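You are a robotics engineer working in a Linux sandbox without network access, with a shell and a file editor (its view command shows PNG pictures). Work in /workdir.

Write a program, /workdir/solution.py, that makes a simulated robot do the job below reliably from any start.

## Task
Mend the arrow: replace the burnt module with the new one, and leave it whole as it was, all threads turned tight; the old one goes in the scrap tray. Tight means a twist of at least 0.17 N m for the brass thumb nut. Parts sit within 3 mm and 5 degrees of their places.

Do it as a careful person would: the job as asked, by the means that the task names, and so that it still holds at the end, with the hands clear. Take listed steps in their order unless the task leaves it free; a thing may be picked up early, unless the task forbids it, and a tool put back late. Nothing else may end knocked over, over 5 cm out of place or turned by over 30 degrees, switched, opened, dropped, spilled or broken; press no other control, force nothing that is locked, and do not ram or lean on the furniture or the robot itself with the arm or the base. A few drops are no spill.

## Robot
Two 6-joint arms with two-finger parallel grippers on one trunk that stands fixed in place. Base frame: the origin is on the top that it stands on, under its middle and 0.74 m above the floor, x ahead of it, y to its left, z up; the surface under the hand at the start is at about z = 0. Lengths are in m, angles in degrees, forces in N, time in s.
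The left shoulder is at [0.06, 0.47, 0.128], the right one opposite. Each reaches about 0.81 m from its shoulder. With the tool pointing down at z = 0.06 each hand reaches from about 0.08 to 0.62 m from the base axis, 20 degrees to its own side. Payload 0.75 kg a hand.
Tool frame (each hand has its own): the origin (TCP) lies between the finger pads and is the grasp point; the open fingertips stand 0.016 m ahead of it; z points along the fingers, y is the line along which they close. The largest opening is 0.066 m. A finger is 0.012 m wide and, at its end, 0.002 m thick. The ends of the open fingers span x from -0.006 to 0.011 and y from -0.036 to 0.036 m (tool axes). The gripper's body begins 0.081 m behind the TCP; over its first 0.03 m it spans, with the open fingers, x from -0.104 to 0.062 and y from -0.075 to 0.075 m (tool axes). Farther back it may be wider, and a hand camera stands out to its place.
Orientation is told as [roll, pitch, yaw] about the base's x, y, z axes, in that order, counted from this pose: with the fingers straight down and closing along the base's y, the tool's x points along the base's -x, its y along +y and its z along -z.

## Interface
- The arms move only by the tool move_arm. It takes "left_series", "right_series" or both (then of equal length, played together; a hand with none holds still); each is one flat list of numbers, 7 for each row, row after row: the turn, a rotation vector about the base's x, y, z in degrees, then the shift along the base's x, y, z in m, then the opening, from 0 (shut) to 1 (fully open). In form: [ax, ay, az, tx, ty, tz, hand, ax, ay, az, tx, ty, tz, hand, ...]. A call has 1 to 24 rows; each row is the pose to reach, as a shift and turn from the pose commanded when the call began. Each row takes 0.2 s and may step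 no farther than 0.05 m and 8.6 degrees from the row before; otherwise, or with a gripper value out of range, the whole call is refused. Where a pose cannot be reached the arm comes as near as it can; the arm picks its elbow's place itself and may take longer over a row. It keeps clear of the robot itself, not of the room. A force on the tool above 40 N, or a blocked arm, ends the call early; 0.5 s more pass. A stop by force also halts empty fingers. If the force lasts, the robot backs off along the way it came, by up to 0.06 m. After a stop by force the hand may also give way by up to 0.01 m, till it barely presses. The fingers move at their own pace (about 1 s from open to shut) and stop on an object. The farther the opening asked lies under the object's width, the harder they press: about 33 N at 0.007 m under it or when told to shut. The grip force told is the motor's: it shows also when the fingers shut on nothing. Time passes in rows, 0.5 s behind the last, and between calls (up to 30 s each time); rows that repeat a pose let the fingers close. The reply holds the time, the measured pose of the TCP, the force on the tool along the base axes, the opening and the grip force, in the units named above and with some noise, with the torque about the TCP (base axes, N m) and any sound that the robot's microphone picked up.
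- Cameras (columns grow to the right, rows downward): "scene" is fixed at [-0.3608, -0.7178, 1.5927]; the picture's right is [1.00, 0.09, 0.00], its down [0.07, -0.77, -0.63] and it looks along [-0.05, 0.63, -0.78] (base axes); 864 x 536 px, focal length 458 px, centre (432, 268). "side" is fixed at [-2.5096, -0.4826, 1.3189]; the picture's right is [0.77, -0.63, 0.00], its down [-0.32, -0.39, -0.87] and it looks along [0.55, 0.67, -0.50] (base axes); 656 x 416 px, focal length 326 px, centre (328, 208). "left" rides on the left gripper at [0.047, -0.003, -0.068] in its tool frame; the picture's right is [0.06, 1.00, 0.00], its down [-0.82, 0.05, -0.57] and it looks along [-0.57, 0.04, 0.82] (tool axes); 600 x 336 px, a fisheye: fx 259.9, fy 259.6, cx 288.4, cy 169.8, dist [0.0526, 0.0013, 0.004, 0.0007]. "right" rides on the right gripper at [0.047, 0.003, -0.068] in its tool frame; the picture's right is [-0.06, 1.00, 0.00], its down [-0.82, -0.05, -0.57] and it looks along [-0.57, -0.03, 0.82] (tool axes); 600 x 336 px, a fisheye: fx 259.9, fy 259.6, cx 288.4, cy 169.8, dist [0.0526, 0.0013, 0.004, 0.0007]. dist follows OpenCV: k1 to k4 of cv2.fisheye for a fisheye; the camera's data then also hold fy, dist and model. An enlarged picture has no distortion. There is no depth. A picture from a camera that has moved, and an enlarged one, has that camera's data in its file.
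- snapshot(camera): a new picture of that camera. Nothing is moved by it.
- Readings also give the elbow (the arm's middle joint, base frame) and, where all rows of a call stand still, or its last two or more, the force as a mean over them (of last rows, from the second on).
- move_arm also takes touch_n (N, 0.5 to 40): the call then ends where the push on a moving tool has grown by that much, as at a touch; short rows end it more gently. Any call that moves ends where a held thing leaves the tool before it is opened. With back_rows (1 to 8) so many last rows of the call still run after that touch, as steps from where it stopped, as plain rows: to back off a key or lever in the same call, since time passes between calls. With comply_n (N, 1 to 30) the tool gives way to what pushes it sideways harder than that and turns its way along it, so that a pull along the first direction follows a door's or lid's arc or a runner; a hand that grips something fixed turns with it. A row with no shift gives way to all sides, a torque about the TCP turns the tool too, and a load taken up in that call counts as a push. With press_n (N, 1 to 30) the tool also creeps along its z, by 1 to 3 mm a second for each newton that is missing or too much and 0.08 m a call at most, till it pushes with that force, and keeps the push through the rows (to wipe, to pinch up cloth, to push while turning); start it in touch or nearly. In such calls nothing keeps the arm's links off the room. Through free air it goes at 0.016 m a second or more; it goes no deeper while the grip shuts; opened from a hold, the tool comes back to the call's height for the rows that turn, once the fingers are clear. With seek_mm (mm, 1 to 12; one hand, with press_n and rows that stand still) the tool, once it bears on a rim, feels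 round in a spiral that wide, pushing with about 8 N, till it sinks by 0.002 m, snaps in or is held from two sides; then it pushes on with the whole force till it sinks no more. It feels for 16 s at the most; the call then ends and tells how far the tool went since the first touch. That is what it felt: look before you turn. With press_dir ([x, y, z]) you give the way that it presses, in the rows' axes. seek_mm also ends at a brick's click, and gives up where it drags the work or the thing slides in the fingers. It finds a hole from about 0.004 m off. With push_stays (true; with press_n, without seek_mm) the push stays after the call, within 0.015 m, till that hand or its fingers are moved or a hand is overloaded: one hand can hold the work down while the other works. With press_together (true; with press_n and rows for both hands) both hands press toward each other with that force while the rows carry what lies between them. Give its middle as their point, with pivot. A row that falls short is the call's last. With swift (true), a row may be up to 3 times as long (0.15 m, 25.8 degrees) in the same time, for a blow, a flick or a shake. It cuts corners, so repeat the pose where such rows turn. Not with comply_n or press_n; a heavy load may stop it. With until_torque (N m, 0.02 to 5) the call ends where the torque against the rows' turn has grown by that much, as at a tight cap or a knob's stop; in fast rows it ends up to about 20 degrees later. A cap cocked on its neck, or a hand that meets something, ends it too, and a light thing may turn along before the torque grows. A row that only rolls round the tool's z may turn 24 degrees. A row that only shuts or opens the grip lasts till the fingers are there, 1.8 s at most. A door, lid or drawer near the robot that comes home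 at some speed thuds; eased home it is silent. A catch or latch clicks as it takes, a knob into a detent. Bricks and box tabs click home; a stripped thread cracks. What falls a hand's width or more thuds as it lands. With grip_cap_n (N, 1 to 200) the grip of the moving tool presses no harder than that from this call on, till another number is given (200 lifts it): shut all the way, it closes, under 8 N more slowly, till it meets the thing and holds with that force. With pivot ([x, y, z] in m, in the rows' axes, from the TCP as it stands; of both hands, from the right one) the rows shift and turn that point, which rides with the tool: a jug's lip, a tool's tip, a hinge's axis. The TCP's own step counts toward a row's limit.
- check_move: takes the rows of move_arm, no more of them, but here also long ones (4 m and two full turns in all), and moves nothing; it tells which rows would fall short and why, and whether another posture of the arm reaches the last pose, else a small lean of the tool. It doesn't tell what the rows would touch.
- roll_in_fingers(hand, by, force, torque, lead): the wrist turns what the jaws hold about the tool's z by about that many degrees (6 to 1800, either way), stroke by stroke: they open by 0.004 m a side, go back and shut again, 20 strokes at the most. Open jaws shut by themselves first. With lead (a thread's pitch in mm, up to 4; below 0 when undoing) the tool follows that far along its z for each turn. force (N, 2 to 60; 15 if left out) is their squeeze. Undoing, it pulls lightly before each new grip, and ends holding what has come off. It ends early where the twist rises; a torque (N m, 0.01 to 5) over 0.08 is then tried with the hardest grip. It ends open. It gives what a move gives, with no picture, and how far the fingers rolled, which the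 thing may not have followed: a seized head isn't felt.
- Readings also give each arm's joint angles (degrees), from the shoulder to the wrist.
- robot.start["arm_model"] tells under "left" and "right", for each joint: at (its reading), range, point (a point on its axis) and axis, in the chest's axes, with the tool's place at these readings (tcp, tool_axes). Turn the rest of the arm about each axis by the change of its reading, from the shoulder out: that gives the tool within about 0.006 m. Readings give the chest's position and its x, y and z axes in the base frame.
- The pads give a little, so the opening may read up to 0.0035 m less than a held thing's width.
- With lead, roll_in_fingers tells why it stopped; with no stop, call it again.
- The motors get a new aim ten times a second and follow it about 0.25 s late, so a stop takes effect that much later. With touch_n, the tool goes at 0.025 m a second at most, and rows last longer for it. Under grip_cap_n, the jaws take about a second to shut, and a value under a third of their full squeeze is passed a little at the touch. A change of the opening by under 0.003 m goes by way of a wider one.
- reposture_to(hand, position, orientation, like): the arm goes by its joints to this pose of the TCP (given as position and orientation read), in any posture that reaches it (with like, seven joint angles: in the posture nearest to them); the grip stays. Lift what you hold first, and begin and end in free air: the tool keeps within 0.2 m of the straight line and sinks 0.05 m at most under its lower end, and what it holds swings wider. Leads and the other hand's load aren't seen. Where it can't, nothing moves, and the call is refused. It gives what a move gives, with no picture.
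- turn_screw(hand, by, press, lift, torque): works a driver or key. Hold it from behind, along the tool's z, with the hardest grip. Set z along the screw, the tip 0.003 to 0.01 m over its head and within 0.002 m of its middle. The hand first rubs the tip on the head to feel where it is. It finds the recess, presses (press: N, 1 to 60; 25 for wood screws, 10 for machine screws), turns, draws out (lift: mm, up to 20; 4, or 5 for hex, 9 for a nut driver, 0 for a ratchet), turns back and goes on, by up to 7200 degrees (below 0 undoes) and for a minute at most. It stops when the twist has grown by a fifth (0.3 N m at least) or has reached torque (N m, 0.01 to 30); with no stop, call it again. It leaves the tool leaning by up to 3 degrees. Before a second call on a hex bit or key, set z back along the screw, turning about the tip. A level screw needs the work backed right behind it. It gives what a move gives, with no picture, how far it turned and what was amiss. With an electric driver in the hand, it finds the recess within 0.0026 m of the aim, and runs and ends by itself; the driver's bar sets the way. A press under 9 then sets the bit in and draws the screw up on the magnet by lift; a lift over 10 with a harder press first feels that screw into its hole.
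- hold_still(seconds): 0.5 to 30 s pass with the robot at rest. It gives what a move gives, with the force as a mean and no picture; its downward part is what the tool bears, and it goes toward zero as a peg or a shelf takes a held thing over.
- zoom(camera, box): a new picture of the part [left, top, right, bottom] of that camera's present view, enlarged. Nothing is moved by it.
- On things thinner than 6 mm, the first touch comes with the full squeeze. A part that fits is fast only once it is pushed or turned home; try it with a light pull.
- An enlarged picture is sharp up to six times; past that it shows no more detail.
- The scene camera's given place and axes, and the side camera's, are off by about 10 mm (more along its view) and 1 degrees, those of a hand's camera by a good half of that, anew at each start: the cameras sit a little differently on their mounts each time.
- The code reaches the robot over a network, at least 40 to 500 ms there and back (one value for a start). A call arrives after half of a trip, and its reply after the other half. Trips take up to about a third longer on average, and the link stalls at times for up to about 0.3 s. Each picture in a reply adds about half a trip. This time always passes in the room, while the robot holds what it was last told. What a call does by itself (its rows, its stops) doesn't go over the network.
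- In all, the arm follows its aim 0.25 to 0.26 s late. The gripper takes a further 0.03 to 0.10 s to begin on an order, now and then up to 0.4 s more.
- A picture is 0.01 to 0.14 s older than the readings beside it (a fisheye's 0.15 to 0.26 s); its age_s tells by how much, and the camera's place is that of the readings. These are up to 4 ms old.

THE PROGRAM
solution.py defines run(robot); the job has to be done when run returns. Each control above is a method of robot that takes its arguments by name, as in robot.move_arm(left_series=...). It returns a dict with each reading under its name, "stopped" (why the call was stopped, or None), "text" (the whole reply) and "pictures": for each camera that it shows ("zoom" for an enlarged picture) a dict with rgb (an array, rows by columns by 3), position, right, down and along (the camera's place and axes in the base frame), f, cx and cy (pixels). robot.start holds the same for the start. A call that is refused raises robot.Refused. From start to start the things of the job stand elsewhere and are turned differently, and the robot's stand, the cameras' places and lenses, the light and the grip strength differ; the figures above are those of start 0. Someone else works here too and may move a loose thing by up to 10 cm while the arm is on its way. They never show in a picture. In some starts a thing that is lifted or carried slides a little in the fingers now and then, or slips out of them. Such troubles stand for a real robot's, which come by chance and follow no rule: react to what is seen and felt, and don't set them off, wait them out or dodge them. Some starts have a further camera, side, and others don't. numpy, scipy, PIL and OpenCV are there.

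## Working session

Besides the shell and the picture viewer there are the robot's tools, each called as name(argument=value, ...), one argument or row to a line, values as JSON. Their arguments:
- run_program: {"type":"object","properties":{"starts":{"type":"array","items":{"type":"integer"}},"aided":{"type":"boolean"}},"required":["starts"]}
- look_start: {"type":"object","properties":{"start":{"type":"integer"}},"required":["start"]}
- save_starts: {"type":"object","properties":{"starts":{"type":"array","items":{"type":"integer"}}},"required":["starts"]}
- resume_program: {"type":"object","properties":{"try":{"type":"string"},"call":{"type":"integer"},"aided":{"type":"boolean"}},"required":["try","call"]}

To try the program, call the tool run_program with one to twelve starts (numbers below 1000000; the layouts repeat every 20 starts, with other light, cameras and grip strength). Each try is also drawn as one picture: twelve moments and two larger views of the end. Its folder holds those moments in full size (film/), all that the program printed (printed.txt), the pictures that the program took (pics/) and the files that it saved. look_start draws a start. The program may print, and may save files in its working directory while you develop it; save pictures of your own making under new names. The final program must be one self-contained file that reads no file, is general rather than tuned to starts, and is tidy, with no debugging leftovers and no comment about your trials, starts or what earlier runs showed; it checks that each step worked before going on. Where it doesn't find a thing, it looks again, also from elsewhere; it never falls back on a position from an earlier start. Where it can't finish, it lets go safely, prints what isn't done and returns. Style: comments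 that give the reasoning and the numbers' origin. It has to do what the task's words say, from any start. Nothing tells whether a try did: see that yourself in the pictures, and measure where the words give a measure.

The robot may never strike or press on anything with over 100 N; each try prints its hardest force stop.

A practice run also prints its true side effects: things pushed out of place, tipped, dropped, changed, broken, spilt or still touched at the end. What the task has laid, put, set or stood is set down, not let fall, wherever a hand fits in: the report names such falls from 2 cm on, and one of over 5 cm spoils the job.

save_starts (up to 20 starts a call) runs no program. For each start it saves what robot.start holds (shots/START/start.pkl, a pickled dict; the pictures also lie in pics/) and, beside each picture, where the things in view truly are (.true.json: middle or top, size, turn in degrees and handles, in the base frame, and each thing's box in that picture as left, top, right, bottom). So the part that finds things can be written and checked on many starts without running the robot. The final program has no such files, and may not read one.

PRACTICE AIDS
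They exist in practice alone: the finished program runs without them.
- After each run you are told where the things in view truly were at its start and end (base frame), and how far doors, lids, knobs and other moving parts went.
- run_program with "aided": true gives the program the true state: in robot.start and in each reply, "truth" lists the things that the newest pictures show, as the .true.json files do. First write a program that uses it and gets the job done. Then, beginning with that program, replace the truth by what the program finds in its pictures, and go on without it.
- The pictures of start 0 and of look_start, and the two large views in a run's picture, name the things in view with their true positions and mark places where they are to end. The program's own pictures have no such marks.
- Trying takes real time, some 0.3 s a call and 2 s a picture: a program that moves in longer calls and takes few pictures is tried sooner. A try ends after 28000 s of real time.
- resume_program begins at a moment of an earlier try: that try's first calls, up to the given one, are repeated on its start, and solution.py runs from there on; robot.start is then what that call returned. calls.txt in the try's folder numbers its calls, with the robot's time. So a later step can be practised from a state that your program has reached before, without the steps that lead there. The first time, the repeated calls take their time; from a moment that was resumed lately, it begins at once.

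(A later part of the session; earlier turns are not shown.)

```bash
cd /workdir/dev; wc -l *.py *.sh | tail -40; ls /workdir/runs | tail -12
```

```text
     8 t19.py
    17 t2.py
    17 t20.py
     6 t21.py
     9 t22.py
    24 t23.py
    25 t24.py
    35 t25.py
    12 t26.py
     8 t27.py
    15 t3.py
    15 t30.py
    10 t31.py
    10 t32.py
    28 t4.py
    14 t40.py
    12 t41.py
    33 t5.py
     8 t50.py
    12 t51.py
    10 t52.py
    16 t6.py
    44 t7.py
    14 t8.py
    11 t9.py
    51 v0.py
    67 v1.py
    23 x1.py
    26 x10.py
    16 x2.py
    27 x3.py
    41 x4.py
    16 x5.py
    23 x6.py
    19 x7.py
    26 x8.py
    28 x9.py
     6 mk.sh
     3 sum.sh
  4081 total
030_start16
031_start16
032_start16
033_start15
033_start2
034_start2
035_start100
035_start103
035_start106
035_start109
035_start115
035_start119
```

```bash
cd /workdir/dev; cat f_steps.py
```

```text
# ---------------------------------------------------------------- the job

LEANS = (0, 15, -15, 30, -30, 40, -40)      # of a grasp, about the line along which the fingers close
SPREAD = 20 * MM                            # open fingers stand this much wider than what they take
TURN = 2 * np.pi
TIGHT = 0.17                                # N m, as the task gives it


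class Job(Bench):

    # ------------------------------------------------------------ handling

    def free_places(self, thing, near, arm):
        """Points on the bare bench with room for a thing and the fingers round it. The first are
        near a given point, within an arm's easy reach, and not where the right hand holds the sign."""
        gaps = cv2.distanceTransform(self.bare.astype(np.uint8), cv2.DIST_L2, 5)[::10, ::10].ravel() * CELL
        points = np.pad(MAP[::10, ::10].reshape(-1, 2), ((0, 0), (0, 1)))
        clear = np.min([gaps, distance(points, self.boxes(thing)), self.back - points[:, 0], np.hypot(*points.T[:2]) - 0.1], axis=0)
        needed = max(norm(thing.size[:2]) / 2 + 15 * MM, 45 * MM)
        reach = np.linalg.norm(points - arm.shoulder * [1, 1, 0], axis=1)
        cost = np.linalg.norm(points - near * [1, 1, 0], axis=1) + 3 * np.maximum(abs(reach - 0.38) - 0.14, 0)
        cost += 8 * np.maximum(needed - clear, 0)
        if self.burnt.seat is not None:
            cost += 2 * np.maximum(0.12 - np.linalg.norm(points - apply(self.board.pose, [0.19, 0, 0]), axis=1), 0)
        chosen = []
        for i in np.argsort(cost):
            if clear[i] > needed - 12 * MM and all(norm(points[i] - point) > 0.035 for point in chosen) and len(chosen) < 10:
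                chosen.append(points[i])
        return chosen

    def parking(self, thing, near, arm, turn=np.eye(4)):
        """Poses for a thing on the bare bench, tipped by `turn` from the way it lies now."""
        lying = turn @ frame(self.laid_flat(thing, thing.pose)[:3, :3])
        points = box_points(lying, thing.size)
        lying = shift(*-points.mean(0)[:2], -points[:, 2].min()) @ lying
        return [shift(*point) @ spin(z=yaw * DEG) @ lying for point in self.free_places(thing, near, arm)
                for yaw in (0, 45, -45, 90, -90, 135, -135, 180)]

    def access(self, arm, pose, width, boxes):
        """The comfort of a grasp for an arm that has to come to it from above."""
        return -1.0 if arm.posture(shift(z=50 * MM) @ pose) is None else self.comfort(arm, pose, width + SPREAD, boxes)

    def best_place(self, arm, grasp, width, places, boxes, limit=1.0):
        """The place at which an arm is most at ease with that grasp; early ones are preferred."""
        best = (0.0, None)
        for rank, place in enumerate(places):
            cost = rank * 0.1 * MM
            if min(limit, 22 * MM) - cost <= best[0]:
                break
            best = max(best, (min(limit, self.access(arm, place @ grasp, width, boxes)) - cost, place), key=lambda b: b[0])
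        return best

    def plan(self, thing, places, arms, leans):
        """The arm, grasp and width that serve best to take a thing to one of these places, or None."""
        boxes, best, choice = self.boxes(thing), 3 * MM, None
        for arm in arms:
            for grasp, width, cost in thing.grasps(leans):
                if 22 * MM - cost > best and (limit := self.access(arm, thing.pose @ grasp, width, boxes)) - cost > best:
                    score = self.best_place(arm, grasp, width, places, boxes, limit)[0] - cost
                    if score > best:
                        best, choice = score, (arm, grasp, width)
        return choice

    def approach(self, arm, thing, grasp, width):
        """Bring the open fingers round a thing, looking again at each stage: someone may move it."""
        planned = thing.pose
        over = box_points(planned, thing.size)[:, 2].max() - (planned @ grasp @ TIPS)[2, 3] + 12 * MM
        self.travel(arm, shift(z=over + 8 * MM) @ planned @ grasp, width + SPREAD)
        for height in (over, 0.0, 0.0):
            if not self.see(arm.look(), thing) or apart(thing.pose, planned) > 20 * MM:
                raise Moved(f'the {thing.name} was moved')
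            goal = shift(z=height) @ thing.pose @ grasp
            if abs(goal[2, 3] - arm.pose[2, 3]) > 4 * MM:
                arm.move(goal, 3 * MM)
            arm.settle(goal, *((2 * MM, 3 * MM) if height else (0.8 * MM, 1.5 * MM)))

    def grip(self, arm, thing, width):
        arm.set_grip(0, thing.squeeze)
        if not -4 * MM < arm.opening - width < 2 * MM:      # the pads give by up to 3.5 mm
            found = arm.opening
            arm.set_grip(width + SPREAD)
            raise Trouble(f'the fingers shut to {found / MM:.0f} mm on the {thing.name}')
        arm.load, arm.held, arm.width = thing, inverse(arm.pose) @ thing.pose, width

    def pick(self, thing, arm, grasp, width):
        self.withdraw(arm.other)
        self.approach(arm, thing, grasp, width)
        self.grip(arm, thing, width)
        on_sign, thing.seat = thing is self.hood and thing.pose[2, 3] > 6 * MM, None
        arm.rise(47 * MM if on_sign else 20 * MM, 3 * MM)       # the hood has to clear the stud
        self.see_load(arm.look())
        return arm

    def let_go(self, arm):
        arm.ease()
        arm.set_grip(arm.width + SPREAD)

    def put_down(self, arm, places):
        """Set the load down at one of these places, and rise clear of it."""
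        thing = arm.load
        place = self.best_place(arm, inverse(arm.held), arm.width, places, self.boxes(thing))[1]
        if place is None:
            raise Trouble(f'the {arm.side} hand reaches no place for the {thing.name}')
        self.travel(arm, shift(z=30 * MM) @ place @ inverse(arm.held))
        self.lower_onto(arm, place)

    def lower_onto(self, arm, place):
        thing = arm.load
        self.see_load(arm.look())
        goal = place @ inverse(arm.held)
        arm.move(shift(z=6 * MM) @ goal)
        arm.set_down(arm.pose[2, 3] - goal[2, 3])
        self.let_go(arm)
        thing.pose = self.laid_flat(thing, thing.pose)
        arm.rise(max(thing.size) if not thing.upright else 35 * MM)
        return self.see(arm.look(), thing)

    def take(self, thing, places, arms, leans):
        """Get a thing into a hand that can put it at one of the places. If it lies on its side, or
        out of those hands' reach, either hand first sets it down in a better way."""
        for _ in range(6):
            if thing.seat is None or not self.see(self.left.look(), thing):
                self.find(thing)
            on_board = apply(inverse(self.board.pose), thing.middle)
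            if thing is self.nut and norm(on_board[:2] - Board.NUT[:2, 3]) < 4 * MM:
                return self.unscrew()
            if isinstance(thing, Module) and norm(on_board - apply(Board.SOCKET, [0, 0, Module.size[2] / 2])) < 4 * MM:
                return self.pull_out(thing)
            right_way = thing.upright or thing is self.burnt
            if right_way and (choice := self.plan(thing, places(), arms, leans)):
                return self.pick(thing, *choice)
            turn = np.eye(4)
            if not right_way:       # tipped by 72 degrees it falls onto the next face by itself
                up = self.laid_flat(thing, thing.pose)[:3]
                turn = spin(*72 * DEG * (up[:, 1] if up[2, 2] < -0.5 else np.cross(up[:, 2], [0, 0, 1])))
            near = thing.middle if thing is not self.burnt else self.tray.middle
            halfway = self.parking(thing, near, arms[0], turn)
            if not (choice := self.plan(thing, halfway, self.arms, LEANS)):
                break
            self.put_down(self.pick(thing, *choice), halfway)
        raise Trouble(f'the {thing.name} cannot be gripped where it lies')

    def recover(self):
        """After a mishap: stop pushing, let go of what is still fast on the sign, and rise clear."""
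        for arm in self.arms:
            arm.ease()
            if arm.load and arm.load.seat is not None:
                self.let_go(arm)
            if arm.pose[2, 3] < 0.075:
                arm.rise(30 * MM, 4 * MM)
            arm.anchor()
        for part in self.parts:
            if part.seat is None and part.pose is not None and all(arm.load is not part for arm in self.arms):
                part.pose = self.laid_flat(part, part.pose)

    def bring(self, thing, places, put, arms, leans=LEANS):
        """Take a thing and have `put` set it in its place and check it there. After a slip, a
        thing that was moved or a check that failed, it is looked for and taken again."""
        for attempt in range(8):
            try:
                if attempt:
                    self.recover()
                holder = next((arm for arm in self.arms if arm.load is thing), None)
                if holder and (holder not in arms or attempt % 2 == 0):     # a fresh grasp may do better
                    self.put_down(holder, self.parking(thing, thing.middle, arms[0]))
                    holder = None
                return put(holder or self.take(thing, places, arms, leans))
            except Trouble as trouble:
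                print(f'Trying again: {trouble}.')
        raise Trouble(f'the {thing.name} would not go into its place')

    def park(self, thing):
        def places():
            return self.parking(thing, apply(self.board.pose, Board.HOOD[:3, 3]), self.left)

        self.bring(thing, places, lambda arm: self.put_down(arm, places()), self.arms)

    def over_seat(self, arm, seat):
        """How far the load is from its seat, along and about the board's axes, or None if they do not show.
        Both are measured in the same picture, so the arm's errors drop out."""
        view = arm.look()
        if self.see_load(view) and self.see(view, self.board):
            return gap(inverse(self.board.pose) @ arm.pose @ arm.held, seat)
        return None

    def align(self, arm, seat, height, within):
        """Hold the load that high over its seat. Returns the height at which it came to rest."""
        for _ in range(6):
            over = self.over_seat(arm, seat)
            if over is None:
                arm.rise(20 * MM)
                self.find(self.board, [arm])
                raise Moved(f'the {arm.load.name} and its seat do not show as they did')
            miss = over - [0, 0, height, 0, 0, 0]
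            if norm(miss[:2]) < within and abs(miss[2]) < 2.6 * MM and norm(miss[3:]) < 1.6 * DEG:
                break
            goal = self.board.pose @ shift(z=height) @ seat @ inverse(arm.held)
            if norm(miss[:3]) > 5 * MM:
                arm.move(goal, 3 * MM)
            arm.settle(goal, 0.75 * within, 2 * MM, arm.held)
        return over[2]

    def lower_into(self, arm, seat, clear, first_touch):
        """Bring the load over its seat, `clear` above it, and down; it may touch from `first_touch` on."""
        self.travel(arm, self.board.pose @ shift(z=clear) @ seat @ inverse(arm.held))
        self.align(arm, seat, clear, 2 * MM)
        arm.set_down(self.align(arm, seat, first_touch + 4 * MM, 0.8 * MM))

    def off_seat(self, view, thing, seat, freedom):
        """How far a part is from its seat, along and about the board's axes; None if it does not show there."""
        if not self.see(view, self.board):
            return None
        view.doubt = np.zeros(6)
        fit = self.fit(view, thing, self.board.pose @ seat, self.board.pose @ seat, freedom)
        return gap(inverse(self.board.pose) @ fit.pose, seat) if fit.likely else None

    def leave_seated(self, arm, seat):
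        """Let go of the load, rise, and see that it sits on its seat."""
        thing = arm.load
        self.let_go(arm)
        arm.rise(32 * MM, 4 * MM)
        off = self.off_seat(arm.look(), thing, seat, amounts(1, 1, 2, 2, 2, 2))
        if off is None or norm(off[:2]) > 2.5 * MM or off[2] > 1.8 * MM or norm(off[3:]) > 4 * DEG:
            raise Trouble(f'the {thing.name} does not sit on its seat')
        thing.seat, thing.pose = seat, self.board.pose @ seat

    # ------------------------------------------------------------ the nut

    def nut_grasp(self, angle):
        """The left hand's grasp of the nut on the stud, in the board's frame, with the last joint at that angle."""
        arm, grasp = self.left, Board.NUT @ shift(z=21 * MM) @ DOWN
        for yaw in (0, np.pi):
            if (q := arm.posture(self.board.pose @ grasp @ spin(z=yaw))) is not None:
                turned = arm.pose_at(q + ROLL * (angle - q[5]))
                return inverse(self.board.pose) @ turned
        raise Trouble('the left hand does not reach the stud')

    def stroke(self):
        """The longest turn of the last joint that has room over the stud: (start, end) for undoing."""
        angles, boxes = np.arange(-145, 146, 10) * DEG, self.boxes(self.nut)
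        free = [self.room(self.board.pose @ self.nut_grasp(angle), 45 * MM, boxes, gain=6) > 12 * MM for angle in angles]
        ends = np.flatnonzero(np.diff(np.r_[0, free, 0])).reshape(-1, 2)
        if not len(ends) or np.diff(ends).max() < 6:
            raise Trouble('the hand has no room to turn the nut')
        first, last = ends[np.diff(ends).argmax()]
        ccw = self.left.axes[5] @ self.left.home[:3, 2] < 0
        return (angles[first], angles[last - 1])[::1 if ccw else -1]

    def regrip_nut(self, angle):
        """Open, turn back to that angle, centre on the stud and grip. Returns the nut's height over its seat."""
        arm, nut = self.left, self.nut
        if arm.load:
            self.let_go(arm)
        arm.anchor()
        arm.roll(angle - arm.q[5])
        arm.ease()
        off = self.off_seat(arm.look(), nut, nut.seat, amounts(0.5, 0.5, 1.5, 0.5, 0.5, 0.1))
        if off is None:
            nut.seat = None
            raise Moved('the thumb nut does not show on the stud')
        nut.seat = shift(z=off[2]) @ nut.seat
        self.record(self.board, self.board.pose)
        height = nut.seat[2, 3] - Board.NUT[2, 3]
        arm.settle(self.board.pose @ shift(z=height) @ self.nut_grasp(arm.q[5]))
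        self.grip(arm, nut, Nut.size[0])
        return height

    def unscrew(self):
        """Turn the nut off the stud, stroke by stroke, and end with it in the left hand."""
        arm, nut = self.left, self.nut
        risen = np.clip((inverse(self.board.pose @ Board.NUT) @ nut.pose)[2, 3], 0, Nut.THREAD)
        nut.seat = shift(z=risen) @ Board.NUT
        self.find(nut, [arm])
        start, end = self.stroke()
        self.approach(arm, nut, inverse(Board.NUT) @ self.nut_grasp(start), Nut.size[0])
        for _ in range(int(12 * TURN / abs(end - start))):
            height = self.regrip_nut(start)
            if height < 0.3 * MM:       # pressed onto the bench, the loose sign stays put while the nut breaks free
                arm.press(5)
                arm.roll(np.sign(end - start) * 40 * DEG, 4 * DEG)
                arm.ease()
            arm.roll(end - arm.q[5])
            # A nut that has come free drops back by a pitch at each turn, so the last turns are counted.
            risen = (height if height < Nut.THREAD - 1.7 * MM else max(risen, height)) + Nut.PITCH * abs(end - start) / TURN
            if risen > Nut.THREAD + 0.6 * MM:
                arm.ease()
                held = arm.pose
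                arm.rise(7 * MM, 2 * MM)
                over = self.over_seat(arm, Board.NUT)
                if over is not None and over[2] > Nut.THREAD + 1.5 * MM:        # the sign has stayed behind
                    nut.seat = None
                    arm.rise(8 * MM, 2 * MM)
                    return arm
                arm.move(held, 2 * MM)
        raise Trouble('the thumb nut does not come off the stud')

    def screw_down(self, start, end):
        """Run the nut down the stud and tighten it. Returns the greatest twist."""
        arm, way, span = self.left, np.sign(end - start), abs(end - start)
        running, pulls = [arm.torque[2]], []
        for _ in range(int(12 * TURN / span) + 4):
            height = self.regrip_nut(start)
            easy = min(span, (height - 0.7 * MM) / Nut.PITCH * TURN)       # heights are good to about 0.3 mm
            if easy > 0 and not pulls:
                if arm.roll(way * easy, until_torque=0.15):
                    if height - abs(arm.q[5] - start) / TURN * Nut.PITCH > 1.6 * MM:
                        raise Trouble('the thumb nut binds before it is down')
                    pulls.append(0.15)
                    continue
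                running.append(arm.torque[2])
            # Once the nut bears, the twist builds up within 20 degrees. Then the pads slip, and would
            # walk off the nut if the stroke went on for long; so it ends after 50 degrees.
            twists = []
            while way * (end - arm.q[5]) > 10 * DEG and len(twists) < 5:
                if not twists and pulls or len(twists) == 1 and not pulls:
                    arm.press(5)
                arm.roll(way * 10 * DEG, 4 * DEG)
                twist = arm.torque[2] - np.median(running)      # the joint's own friction shows in the reading
                if twists or pulls or twist > 0.1:
                    twists.append(twist)
            if max(twists, default=0) > 0.15:
                pulls.append(max(twists))
            if len(pulls) > 3 or len(pulls) > 1 and max(pulls) > 1.5 * TIGHT:
                return max(pulls)
        raise Trouble('the thumb nut does not come tight')

    # ------------------------------------------------------------ the steps

    def undo_nut(self):
        self.park(self.nut)

    def lift_hood(self):
        self.park(self.hood)

    def tray_places(self):
        lying = frame(self.laid_flat(self.burnt, self.burnt.pose)[:3, :3])
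        points = box_points(lying, Module.size)
        middle = shift(*self.tray.middle[:2] - points.mean(0)[:2], Tray.FLOOR - points[:, 2].min())
        return [middle @ shift(*points.mean(0)[:2]) @ spin(z=yaw * DEG) @ shift(*-points.mean(0)[:2]) @ lying
                for yaw in sorted(range(-180, 180, 20), key=abs)]

    def plan_pull(self, module):
        """A grasp of the module in the socket for the left hand, and a pose in which the shut right hand presses on the
        board's end beside it, both in the board's frame. The hands lean apart to make room for each other."""
        board, boxes, best, choice = self.board.pose, self.boxes(module), 4 * MM, None
        holds = []
        for y, heading, yaw in product((-0.03, -0.05, 0.0, 0.05), (-45, 0, 45), range(0, 360, 45)):
            # The tips, whose middle is 3.5 mm off the tool's axis, go between the hood's guide rib and the board's edge.
            hold = leaning([0.112, y, Board.size[2]], heading * DEG, 35 * DEG, (heading + yaw) * DEG) @ inverse(TIPS @ shift(3.5 * MM))
            ease = self.comfort(self.right, board @ shift(z=9 * MM) @ hold, 0, boxes + module.boxes())
            if ease > best:
                holds.append((ease, hold))
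        for grasp, width, _ in module.grasps((30, -30, 20, -20)):
            poses = [shift(z=height) @ module.pose @ grasp for height in (0, 30 * MM)]
            ease = min(self.comfort(self.left, pose, width + SPREAD, boxes) for pose in poses)
            if width > Module.size[0] or ease <= best:
                continue
            if module is self.burnt and self.best_place(self.left, grasp, width, self.tray_places(), boxes)[1] is None:
                ease -= 8 * MM
            for limit, hold in holds:
                if min(ease, limit) > best:
                    other = gripper_boxes(board @ hold, 0)
                    score = min(ease, limit, *(self.room(pose, width + SPREAD, other, gain=2) for pose in poses))
                    if score > best:
                        best, choice = score, (grasp, hold)
        if choice is None:
            raise Trouble('the two hands have no room beside each other on the sign')
        return choice

    def pull_out(self, module):
        """The socket holds a module harder than the sign weighs, so the right hand holds the sign down."""
        left, right = self.arms
        turned = abs(yaw_of(inverse(self.board.pose) @ module.pose)) > np.pi / 2
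        module.seat = Board.SOCKET @ spin(z=np.pi * turned)
        self.record(self.board, self.board.pose)
        grasp, hold = self.plan_pull(module)
        self.withdraw(left)
        self.travel(right, self.board.pose @ shift(z=45 * MM) @ hold, 0)
        try:
            for height in (20 * MM, 10 * MM):
                if not self.see(right.look(), self.board):
                    raise Moved('the sign was moved')
                right.move(self.board.pose @ shift(z=height) @ hold)
                right.settle(self.board.pose @ shift(z=height) @ hold, 1.5 * MM, 3 * MM)
            right.set_down(right.pose[2, 3] - (self.board.pose @ hold)[2, 3] - 4 * MM)     # a corner of the tip touches first
            right.press(13)
            right.pressing = True
            self.approach(left, module, grasp, Module.size[0])
            self.grip(left, module, Module.size[0])
            seated = left.pose[2, 3]
            for force in range(2, 21, 2):
                left.press(-force)
                if left.pose[2, 3] - seated > 6 * MM:       # the socket is 5 mm deep
                    break
            else:
                raise Trouble(f'the {module.name} stays in the socket')
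            module.seat = None
            left.ease()
            left.rise(seated + 22 * MM - left.pose[2, 3], 3 * MM)
            self.see_load(left.look())
        except Trouble:
            left.ease()
            raise
        finally:
            right.ease()
            right.move(shift(z=10 * MM) @ right.pose @ shift(z=-25 * MM))
            self.withdraw(right)
        return left

    def scrap_module(self):
        def put(arm):
            place = self.best_place(arm, inverse(arm.held), arm.width, self.tray_places(), self.boxes(self.burnt))[1]
            if place is None:
                self.put_down(arm, self.parking(self.burnt, self.tray.middle, arm.other))
                return put(self.take(self.burnt, self.tray_places, self.arms, LEANS))
            self.travel(arm, shift(z=45 * MM) @ place @ inverse(arm.held))
            planned = self.tray.pose
            if not self.see(arm.look(), self.tray):
                self.find(self.tray)
            if apart(self.tray.pose, planned) > 12 * MM:
                raise Moved('the scrap tray was moved')
            if not self.lower_onto(arm, place):
                self.find(self.burnt)
            if not self.in_tray(self.burnt.pose):
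                raise Trouble('the burnt module is not in the scrap tray')

        self.bring(self.burnt, self.tray_places, put, self.arms)

    def fit_module(self):
        def put(arm):
            self.sounds.clear()
            self.lower_into(arm, Board.SOCKET, 20 * MM, 5 * MM)
            for force in (8, 14, 20):
                if 'snap' not in self.sounds:
                    arm.press(force)
            if 'snap' not in self.sounds and (over := self.over_seat(arm, Board.SOCKET)) is not None and over[2] > 1 * MM:
                raise Trouble('the new module has not snapped home')
            self.leave_seated(arm, Board.SOCKET)

        self.bring(self.new, lambda: [self.board.pose @ Board.SOCKET], put, [self.left])

    def fit_hood(self):
        def put(arm):
            self.lower_into(arm, Board.HOOD, 47 * MM, 7 * MM)
            arm.press(6)
            if (over := self.over_seat(arm, Board.HOOD)) is not None and over[2] > 2 * MM:
                raise Trouble('the hood has not gone all the way down')
            self.leave_seated(arm, Board.HOOD)

        self.bring(self.hood, lambda: [self.board.pose @ Board.HOOD], put, [self.left])

    def fit_nut(self):
        free = shift(z=Nut.THREAD) @ Board.NUT

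        def put(arm):
            end, start = self.stroke()
            self.lower_into(arm, free @ spin(z=yaw_of(self.nut_grasp(start) @ arm.held)), 16 * MM, 1 * MM)
            if arm.roll(end - arm.q[5], until_torque=0.15):
                arm.roll(start - arm.q[5])
                raise Trouble('the thumb nut is cocked on the stud')
            over = self.over_seat(arm, free)
            if over is not None and (norm(over[:2]) > 2.5 * MM or over[2] > 0.3 * MM):
                raise Trouble("the thumb nut stands on the stud's end")
            self.nut.seat = shift(z=-0.8 * MM) @ free
            twist = self.screw_down(start, end)
            self.leave_seated(arm, Board.NUT)
            return twist

        def places():
            return [self.board.pose @ free @ spin(z=yaw * DEG) for yaw in range(0, 360, 45)]

        twist = self.bring(self.nut, places, put, [self.left], (0,))
        if twist < TIGHT:
            raise Trouble(f'the fingers slip on the thumb nut at a twist of {twist:.2f} N m')

    def clear_hands(self):
        for arm in self.arms:
            self.withdraw(arm)

    def give_up(self):
        """Set down whatever the hands hold, and take them away."""
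        with suppress(Trouble, self.robot.Refused):
            self.recover()
        for arm in self.arms:
            with suppress(Trouble, self.robot.Refused):
                if arm.load:
                    self.put_down(arm, self.parking(arm.load, arm.load.middle, arm))
            with suppress(Trouble, self.robot.Refused):
                if arm.load:        # with no free place in reach, it goes down where it is
                    arm.set_down(arm.load.middle[2] - apply(self.laid_flat(arm.load, arm.load.pose), [0, 0, arm.load.size[2] / 2])[2])
                    self.let_go(arm)
                    arm.rise(40 * MM)
                self.withdraw(arm)


STEPS = [(Job.survey, 'finding the things'), (Job.undo_nut, 'taking off the thumb nut'), (Job.lift_hood, 'taking off the hood'),
         (Job.scrap_module, 'putting the burnt module in the scrap tray'), (Job.fit_module, 'fitting the new module'),
         (Job.fit_hood, 'putting the hood back'), (Job.fit_nut, 'tightening the thumb nut'), (Job.clear_hands, 'clearing the hands')]


def run(robot):
    job = Job(robot)
    for done, (step, _) in enumerate(STEPS):
        try:
            step(job)
        except (Trouble, robot.Refused) as trouble:
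            job.give_up()
            print(f'Stopped: {trouble}. Not done:', '; '.join(words for _, words in STEPS[done:]) + '.')
            return
    print('The arrow is mended.')
```

```bash
cd /workdir/dev; cat a_base.py d_arm.py
```

```text
from contextlib import suppress
from functools import lru_cache
from itertools import product

import cv2
import numpy as np
from scipy.ndimage import map_coordinates
from scipy.optimize import least_squares
from scipy.spatial.transform import Rotation

MM = 0.001
DEG = np.pi / 180


class Trouble(Exception):
    """A step has not worked; the text says what was seen or felt."""


class Moved(Trouble):
    """A thing is no longer where it was seen."""


# ---------------------------------------------------------------- poses (4 x 4 matrices)

def frame(turn=np.eye(3), place=(0, 0, 0)):
    pose = np.eye(4)
    pose[:3, :3], pose[:3, 3] = turn, place
    return pose


def shift(x=0.0, y=0.0, z=0.0):
    return frame(place=(x, y, z))


def spin(x=0.0, y=0.0, z=0.0):
    return frame(Rotation.from_rotvec([x, y, z]).as_matrix())


def flat(x, y, yaw, z=0.0):
    return shift(x, y, z) @ spin(z=yaw)


def nudge(six):
    return shift(*six[:3]) @ spin(*six[3:])


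def inverse(pose):
    return frame(pose[:3, :3].T, -pose[:3, :3].T @ pose[:3, 3])


def apply(pose, points):
    return np.asarray(points, float) @ pose[:3, :3].T + pose[:3, 3]


def gap(to, origin):
    """Shift and rotation vector that lead from one pose to another, in their common axes."""
    turn = Rotation.from_matrix(to[:3, :3] @ origin[:3, :3].T).as_rotvec()
    return np.r_[to[:3, 3] - origin[:3, 3], turn]


def amounts(*six):
    """Three lengths in mm and three angles in degrees, as m and radians."""
    return np.array(six) * np.repeat([MM, DEG], 3)


def apart(a, b):
    """One measure for the distance between two poses: a turn counts as its arc 0.1 m out."""
    return norm(gap(a, b) * np.repeat([1, 0.1], 3))


def yaw_of(pose):
    return np.arctan2(pose[1, 0], pose[0, 0])


def wrap(angle):
    return (angle + np.pi) % (2 * np.pi) - np.pi


def norm(vector):
    return float(np.linalg.norm(vector))


def orthonormal(columns):
    u, _, v = np.linalg.svd(np.array(columns, float).T)
    return u @ v


DOWN = spin(y=np.pi)        # the tool with its fingers straight down, closing along y


def leaning(point, heading, lean, yaw):
    """The tool's pose at a point: fingers down, turned by yaw, then leant towards a heading."""
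    return shift(*point) @ spin(z=heading) @ spin(y=lean) @ spin(z=yaw - heading) @ DOWN


def read_pose(reply, side):
    turn = Rotation.from_euler('xyz', reply[side + '_orientation'], degrees=True).as_matrix()
    return frame(turn @ DOWN[:3, :3], reply[side + '_position'])


# ---------------------------------------------------------------- the arms

JOINTS = [0, 1, 3, 4, 5, 6]     # the third of the seven listed joints is a dummy
# Measured in slow sweeps: a joint only starts to move once its command leads by this much ...
DEAD_BAND = np.array([0.25, 0.6, 0.25, 0.06, 0.03, 0.2]) * DEG
# ... and beyond that its motor pushes with so many N m for each radian of lead.
STIFFNESS = np.array([100, 190, 240, 100, 100, 11.0])
# The links as arm_model gives them; the upper arm is cranked at the elbow.
UPPER_ARM, FOREARM, HAND, CRANK = 0.3058, 0.3, 0.1997, 11.2 * DEG
FULL_OPENING = 66 * MM
TIPS = shift(z=16 * MM)         # the fingertips in the tool's frame
ROLL = np.eye(6)[5]             # the joint that rolls the tool


class Arm:
    """One arm, moved in true poses. The joints' zero errors (`offset`) and the camera's place on
    the hand (`mount`) are measured at the start. `lead` is how far each joint's command is ahead
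    of the joint; moves take up the friction's dead band by it, so that small steps come out true.
    `load` is the thing in its fingers, and `held` that thing's pose in the tool's frame."""

    def __init__(self, robot, side, sounds):
        self.robot, self.side, self.sounds = robot, side, sounds
        model = robot.start['arm_model'][side]
        chest = frame(orthonormal(robot.start['chest axes']), robot.start['chest position'])
        self.at = np.array(model['at'])[JOINTS] * DEG
        self.range = np.array(model['range'])[JOINTS] * DEG
        self.points = apply(chest, np.array(model['point'])[JOINTS])
        self.axes = np.array([chest[:3, :3] @ model['axis'][j] / norm(model['axis'][j]) for j in JOINTS])
        self.home = chest @ frame(orthonormal(model['tool_axes']), model['tcp'])
        self.shoulder = self.points[1]
        self.offset, self.lead, self.grip = np.zeros(6), np.zeros(6), 1.0
        self.other = self.load = self.held = self.width = self.white = None
        self.calibrated = self.pressing = self.adrift = False
        self.q = self.at
        self.read(robot.start)
        self.command = self.joints_for(frame(DOWN[:3, :3], self.pose[:3, 3]), self.q)
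        self.mount = inverse(self.pose) @ View(robot.start['pictures'][side]).pose

    def kinematics(self, q):
        """The tool's pose at these joint angles, and its Jacobian."""
        pose, axes, points = np.eye(4), [], []
        for axis, point, turn in zip(self.axes, self.points,
                                     Rotation.from_rotvec(self.axes * (q - self.at)[:, None]).as_matrix()):
            axes.append(pose[:3, :3] @ axis)
            points.append(apply(pose, point))
            pose = pose @ frame(turn, point - turn @ point)
        pose = pose @ self.home
        return pose, np.hstack([np.cross(axes, pose[:3, 3] - np.array(points)), axes]).T

    def joints_for(self, pose, q):
        for _ in range(40):
            now, jacobian = self.kinematics(q)
            miss = gap(pose, now)
            if abs(miss).max() < 1e-6:
                return q
            step = np.linalg.solve(jacobian.T @ jacobian + 1e-6 * np.eye(6), jacobian.T @ miss)
            q = q + step / max(1.0, abs(step).max() / 0.35)
        return None

    def posture(self, pose):
        """The joint readings that put the tool at a true pose, elbow up, or None if there are none.
        A nearly straight elbow (under 20 degrees) moves the tool too coarsely to count."""
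        x, y, z = apply(pose, [0, 0, -HAND]) - self.shoulder
        bend = (x * x + y * y + z * z - UPPER_ARM ** 2 - FOREARM ** 2) / (2 * UPPER_ARM * FOREARM)
        if abs(bend) >= 1:
            return None
        pan, bend = np.arctan2(y, x), np.arccos(bend)
        lift = np.arctan2(np.hypot(x, y), z) - np.arctan2(FOREARM * np.sin(bend), UPPER_ARM + FOREARM * np.cos(bend))
        hand = (inverse(spin(z=pan) @ spin(y=lift + bend)) @ pose)[:3, :3]
        twist = wrap(2 * np.arctan2(hand[1, 2], hand[0, 2])) / 2
        hand = spin(z=-twist)[:3, :3] @ hand
        pitch, roll, way = np.arctan2(hand[0, 2], hand[2, 2]), np.arctan2(hand[1, 0], hand[1, 1]), self.axes[0, 2]
        q = self.joints_for(pose, np.array([way * pan, lift - CRANK, bend + CRANK, way * twist, pitch, way * roll]))
        if q is None:
            return None
        q = wrap(q - self.offset)
        fits = (q > self.range[:, 0] + 4 * DEG).all() and (q < self.range[:, 1] - 4 * DEG).all()
        return q if fits and q[2] > 20 * DEG else None

    def pose_at(self, q):
        return self.kinematics(q + self.offset)[0]

    @property
    def pose(self):
        return self.pose_at(self.q)

    def read(self, reply):
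        angles = np.array(reply[self.side + '_joint angles'])[JOINTS] * DEG
        finer = self.joints_for(read_pose(reply, self.side), angles)     # the pose has more digits
        self.q = finer if finer is not None and abs(finer - angles).max() < 0.5 * DEG else angles
        self.opening = reply[self.side + '_opening']
        self.force, self.torque = (np.array(reply[self.side + name]) for name in ('_wrist_force', '_wrist_torque'))
        if self.load:
            self.load.pose = self.pose @ self.held

    def call(self, control, **arguments):
        reply = getattr(self.robot, control)(**arguments)
        if reply.get('heard'):
            self.sounds.append(reply['heard'])
        if self.side + '_opening' in reply:
            self.read(reply)
            self.other.read(reply)
        return reply

    def look(self, box=None):
        if box is None:
            view = View(self.call('snapshot', camera=self.side)['pictures'][self.side], self.white)
        else:
            view = View(self.call('zoom', camera=self.side, box=box)['pictures']['zoom'], self.white)
        view.arm, view.q, view.pose = self, self.q, self.pose @ self.mount
        view.doubt = amounts(2, 2, 1.5, 0.4, 0.4, 0.4) if self.calibrated else amounts(12, 12, 12, 3.5, 3.5, 3.5)
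        mask_fingers(view, self.mount, self.opening)
        return view

    def send(self, targets, **options):
        """Play joint targets as rows; tells if the twist asked for ended them. Rows count from the
        commanded pose, so that is kept track of; it lies off the readings by the joints' lead and
        by a sag that changes slowly."""
        sag = self.command - self.q - self.lead
        ends, targets = [self.q + self.lead] + list(targets), []
        for a, b in zip(ends, ends[1:]):        # a row may go 0.05 m and 8.6 degrees, a pure roll 24
            d = gap(self.kinematics(b + sag)[0], self.kinematics(a + sag)[0])
            turn = max(norm(d[3:]), abs(b - a).max()) / (7.5 * DEG if abs(b - a)[:5].max() > 1e-9 else 21 * DEG)
            count = int(max(norm(d[:3]) / 0.045, turn)) + 1
            targets += [a + (b - a) * k / count for k in range(1, count + 1)]
        for first in range(0, len(targets), 24):
            origin, rows = self.kinematics(self.command)[0], []
            for q in targets[first:first + 24]:
                d = gap(self.kinematics(q + sag)[0], origin)
                rows += [float(v) for v in (*(d[3:] / DEG), *d[:3], self.grip)]
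            series = {self.side + '_series': rows}
            if self.other.pressing:             # a hand without rows would stop pressing
                series[self.other.side + '_series'] = [0, 0, 0, 0, 0, 0, self.other.grip] * (len(rows) // 7)
            stopped = self.call('move_arm', **series, **options)['stopped'] or ''
            if stopped:
                q, self.adrift, self.other.adrift = self.q, True, True
            self.command, self.lead = q + sag, q - self.q
            if self.load and (self.opening < self.width - 5 * MM or 'held thing' in stopped):
                thing, self.load = self.load, None
                raise Trouble(f'the {thing.name} slipped out of the fingers')
            if 'torque' in stopped:
                return True
            if stopped:
                raise Trouble(stopped)
        return False

    def anchor(self):
        """A stop leaves the command unknown by a degree or two, and a roll would then wobble.
        Sending the arm to the pose that it reads makes it known again."""
        if self.adrift:
            q, pose = self.q, self.kinematics(self.q)[0]
            turn = Rotation.from_matrix(pose[:3, :3] @ DOWN[:3, :3].T).as_euler('xyz', degrees=True)
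            with suppress(self.robot.Refused):
                self.call('reposture_to', hand=self.side, position=pose[:3, 3].tolist(), orientation=turn.tolist(),
                          like=np.insert(q / DEG, 2, 0).tolist())
                self.command, self.lead, self.adrift = q, np.zeros(6), False

    def ease(self):
        """Take the command back to within the dead band, so that the arm pushes on nothing."""
        self.pressing = False
        if (abs(self.lead) > 1.01 * DEAD_BAND).any():
            self.send([self.q + self.lead * 0.5] + [self.q + np.clip(self.lead, -DEAD_BAND, DEAD_BAND)] * 2)
            self.lead = np.clip(self.lead, -DEAD_BAND, DEAD_BAND)

    def led(self, path):
        """Targets for a path of joint readings: each joint's command leads by its dead band in
        the direction in which it is going."""
        lead, targets = np.clip(self.lead, -DEAD_BAND, DEAD_BAND), []
        for last, q in zip([self.q] + path, path):
            lead = np.clip(lead + 20 * (q - last), -DEAD_BAND, DEAD_BAND)
            targets.append(q + lead)
        return targets

    def follow(self, path, wait=2):
        """Go through joint readings in free air."""
        start, targets = self.q, self.led(path)
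        self.send(targets + targets[-1:] * wait)
        if apart(self.pose, self.pose_at(path[-1])) > 30 * MM:
            self.adrift = True
            raise Trouble(f'the {self.side} hand fell short of its goal')
        # A joint that has been dragged along lags by its dead band; the rest is the arm's sag.
        lead = targets[-1] - path[-1]
        dragged = (abs(self.q - start) > 0.12 * DEG) & (abs(lead) > 0.99 * DEAD_BAND) & ((self.q - start) * lead > 0)
        self.lead = np.where(dragged, lead, np.clip(self.lead, -DEAD_BAND, DEAD_BAND))

    def line(self, start, goal, step):
        """Joint readings that take the tool's origin along a straight line. The wrist's joints turn
        evenly on the way, so they stay within their ranges and off the stretched wrist."""
        end = self.posture(goal)
        if end is None:
            raise Trouble(f'the {self.side} hand does not reach {goal[:3, 3].round(3).tolist()}')
        a, b = self.pose_at(start)[:3, 3], goal[:3, 3]
        count = int(max(norm(b - a) / step, abs(end - start).max() / (7 * DEG))) + 1
        path = []
        for k in range(1, count + 1):
            q = start + (end - start) * k / count
            for _ in range(4):
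                pose, jacobian = self.kinematics(q + self.offset)
                q[:3] += np.linalg.solve(jacobian[:3, :3], a + (b - a) * k / count - pose[:3, 3])
            path.append(q)
        return path

    def move(self, goal, step=6 * MM):
        self.follow(self.line(self.q, goal, step))

    def rise(self, height, step=6 * MM):
        self.move(shift(z=height) @ self.pose, step)

    def settle(self, goal, within=0.7 * MM, height=1.5 * MM, point=TIPS):
        """Correct small misses until the readings put a point of the tool at its goal. The big joints
        stick and slip by 1 to 2 mm, so the last of a sideways miss is taken out by leaning the wrist."""
        for _ in range(10):
            miss = gap(goal @ point, self.pose @ point)
            upright = norm(miss[3:5]) < 1.2 * DEG
            if upright and norm(miss[:2]) < within and abs(miss[2]) < height and abs(miss[5]) < 0.7 * DEG:
                return
            if not upright or norm(miss[:2]) > 3.5 * MM:
                self.move(goal, 3 * MM)
                continue
            pose, jacobian = self.kinematics(self.q + self.offset)
            jacobian[:3] += np.cross(jacobian[3:].T, pose[:3, :3] @ point[:3, 3]).T
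            change = np.linalg.solve(jacobian, np.eye(6)[2] * miss[2] * 0.8 * (abs(miss[2]) > height))
            left = miss - jacobian @ change
            change[3:] += np.linalg.solve(jacobian[[0, 1, 5], 3:], left[[0, 1, 5]] * 0.85)
            self.follow([self.q + change], wait=1)

    def set_down(self, depth):
        """Lower the tool until it bears on something that is expected `depth` below it. The arm is
        soft, about 1 N for each mm, so a command a few mm too deep makes a gentle contact."""
        start, reached = self.pose, self.q
        for beyond in (4, 7, 10, 13, 16):
            goal = shift(z=-depth - beyond * MM) @ start
            path = self.line(reached, goal, 2 * MM)
            targets = self.led(path)
            self.send(targets + targets[-1:] * 2)
            reached = path[-1]
            if self.pose[2, 3] - goal[2, 3] > 3 * MM:
                break

    def press(self, force):
        """Push downward with about that many newtons (upward, if below zero) from where the tool is."""
        torques = self.kinematics(self.q + self.offset)[1][2] * -force
        push = torques / STIFFNESS + DEAD_BAND * np.clip(torques / 0.3, -1, 1)
        self.send(list(np.linspace(self.q + self.lead, self.q + push, 4)[1:]) + [self.q + push])

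    def roll(self, angle, step=20 * DEG, **options):
        """Turn the last joint alone by that angle, whatever the others are pushing with."""
        start, count = self.q + self.lead, int(abs(angle) / step) + 1
        return self.send([start + ROLL * angle * min(k / count, 1) for k in range(1, count + 2)], **options)

    def set_grip(self, opening, force=200):
        """Open or shut the fingers where they are; that takes about a second."""
        self.grip = min(1.0, opening / FULL_OPENING)
        if opening:
            self.load = None
        self.send([self.q + self.lead] * 6, grip_cap_n=force)
```

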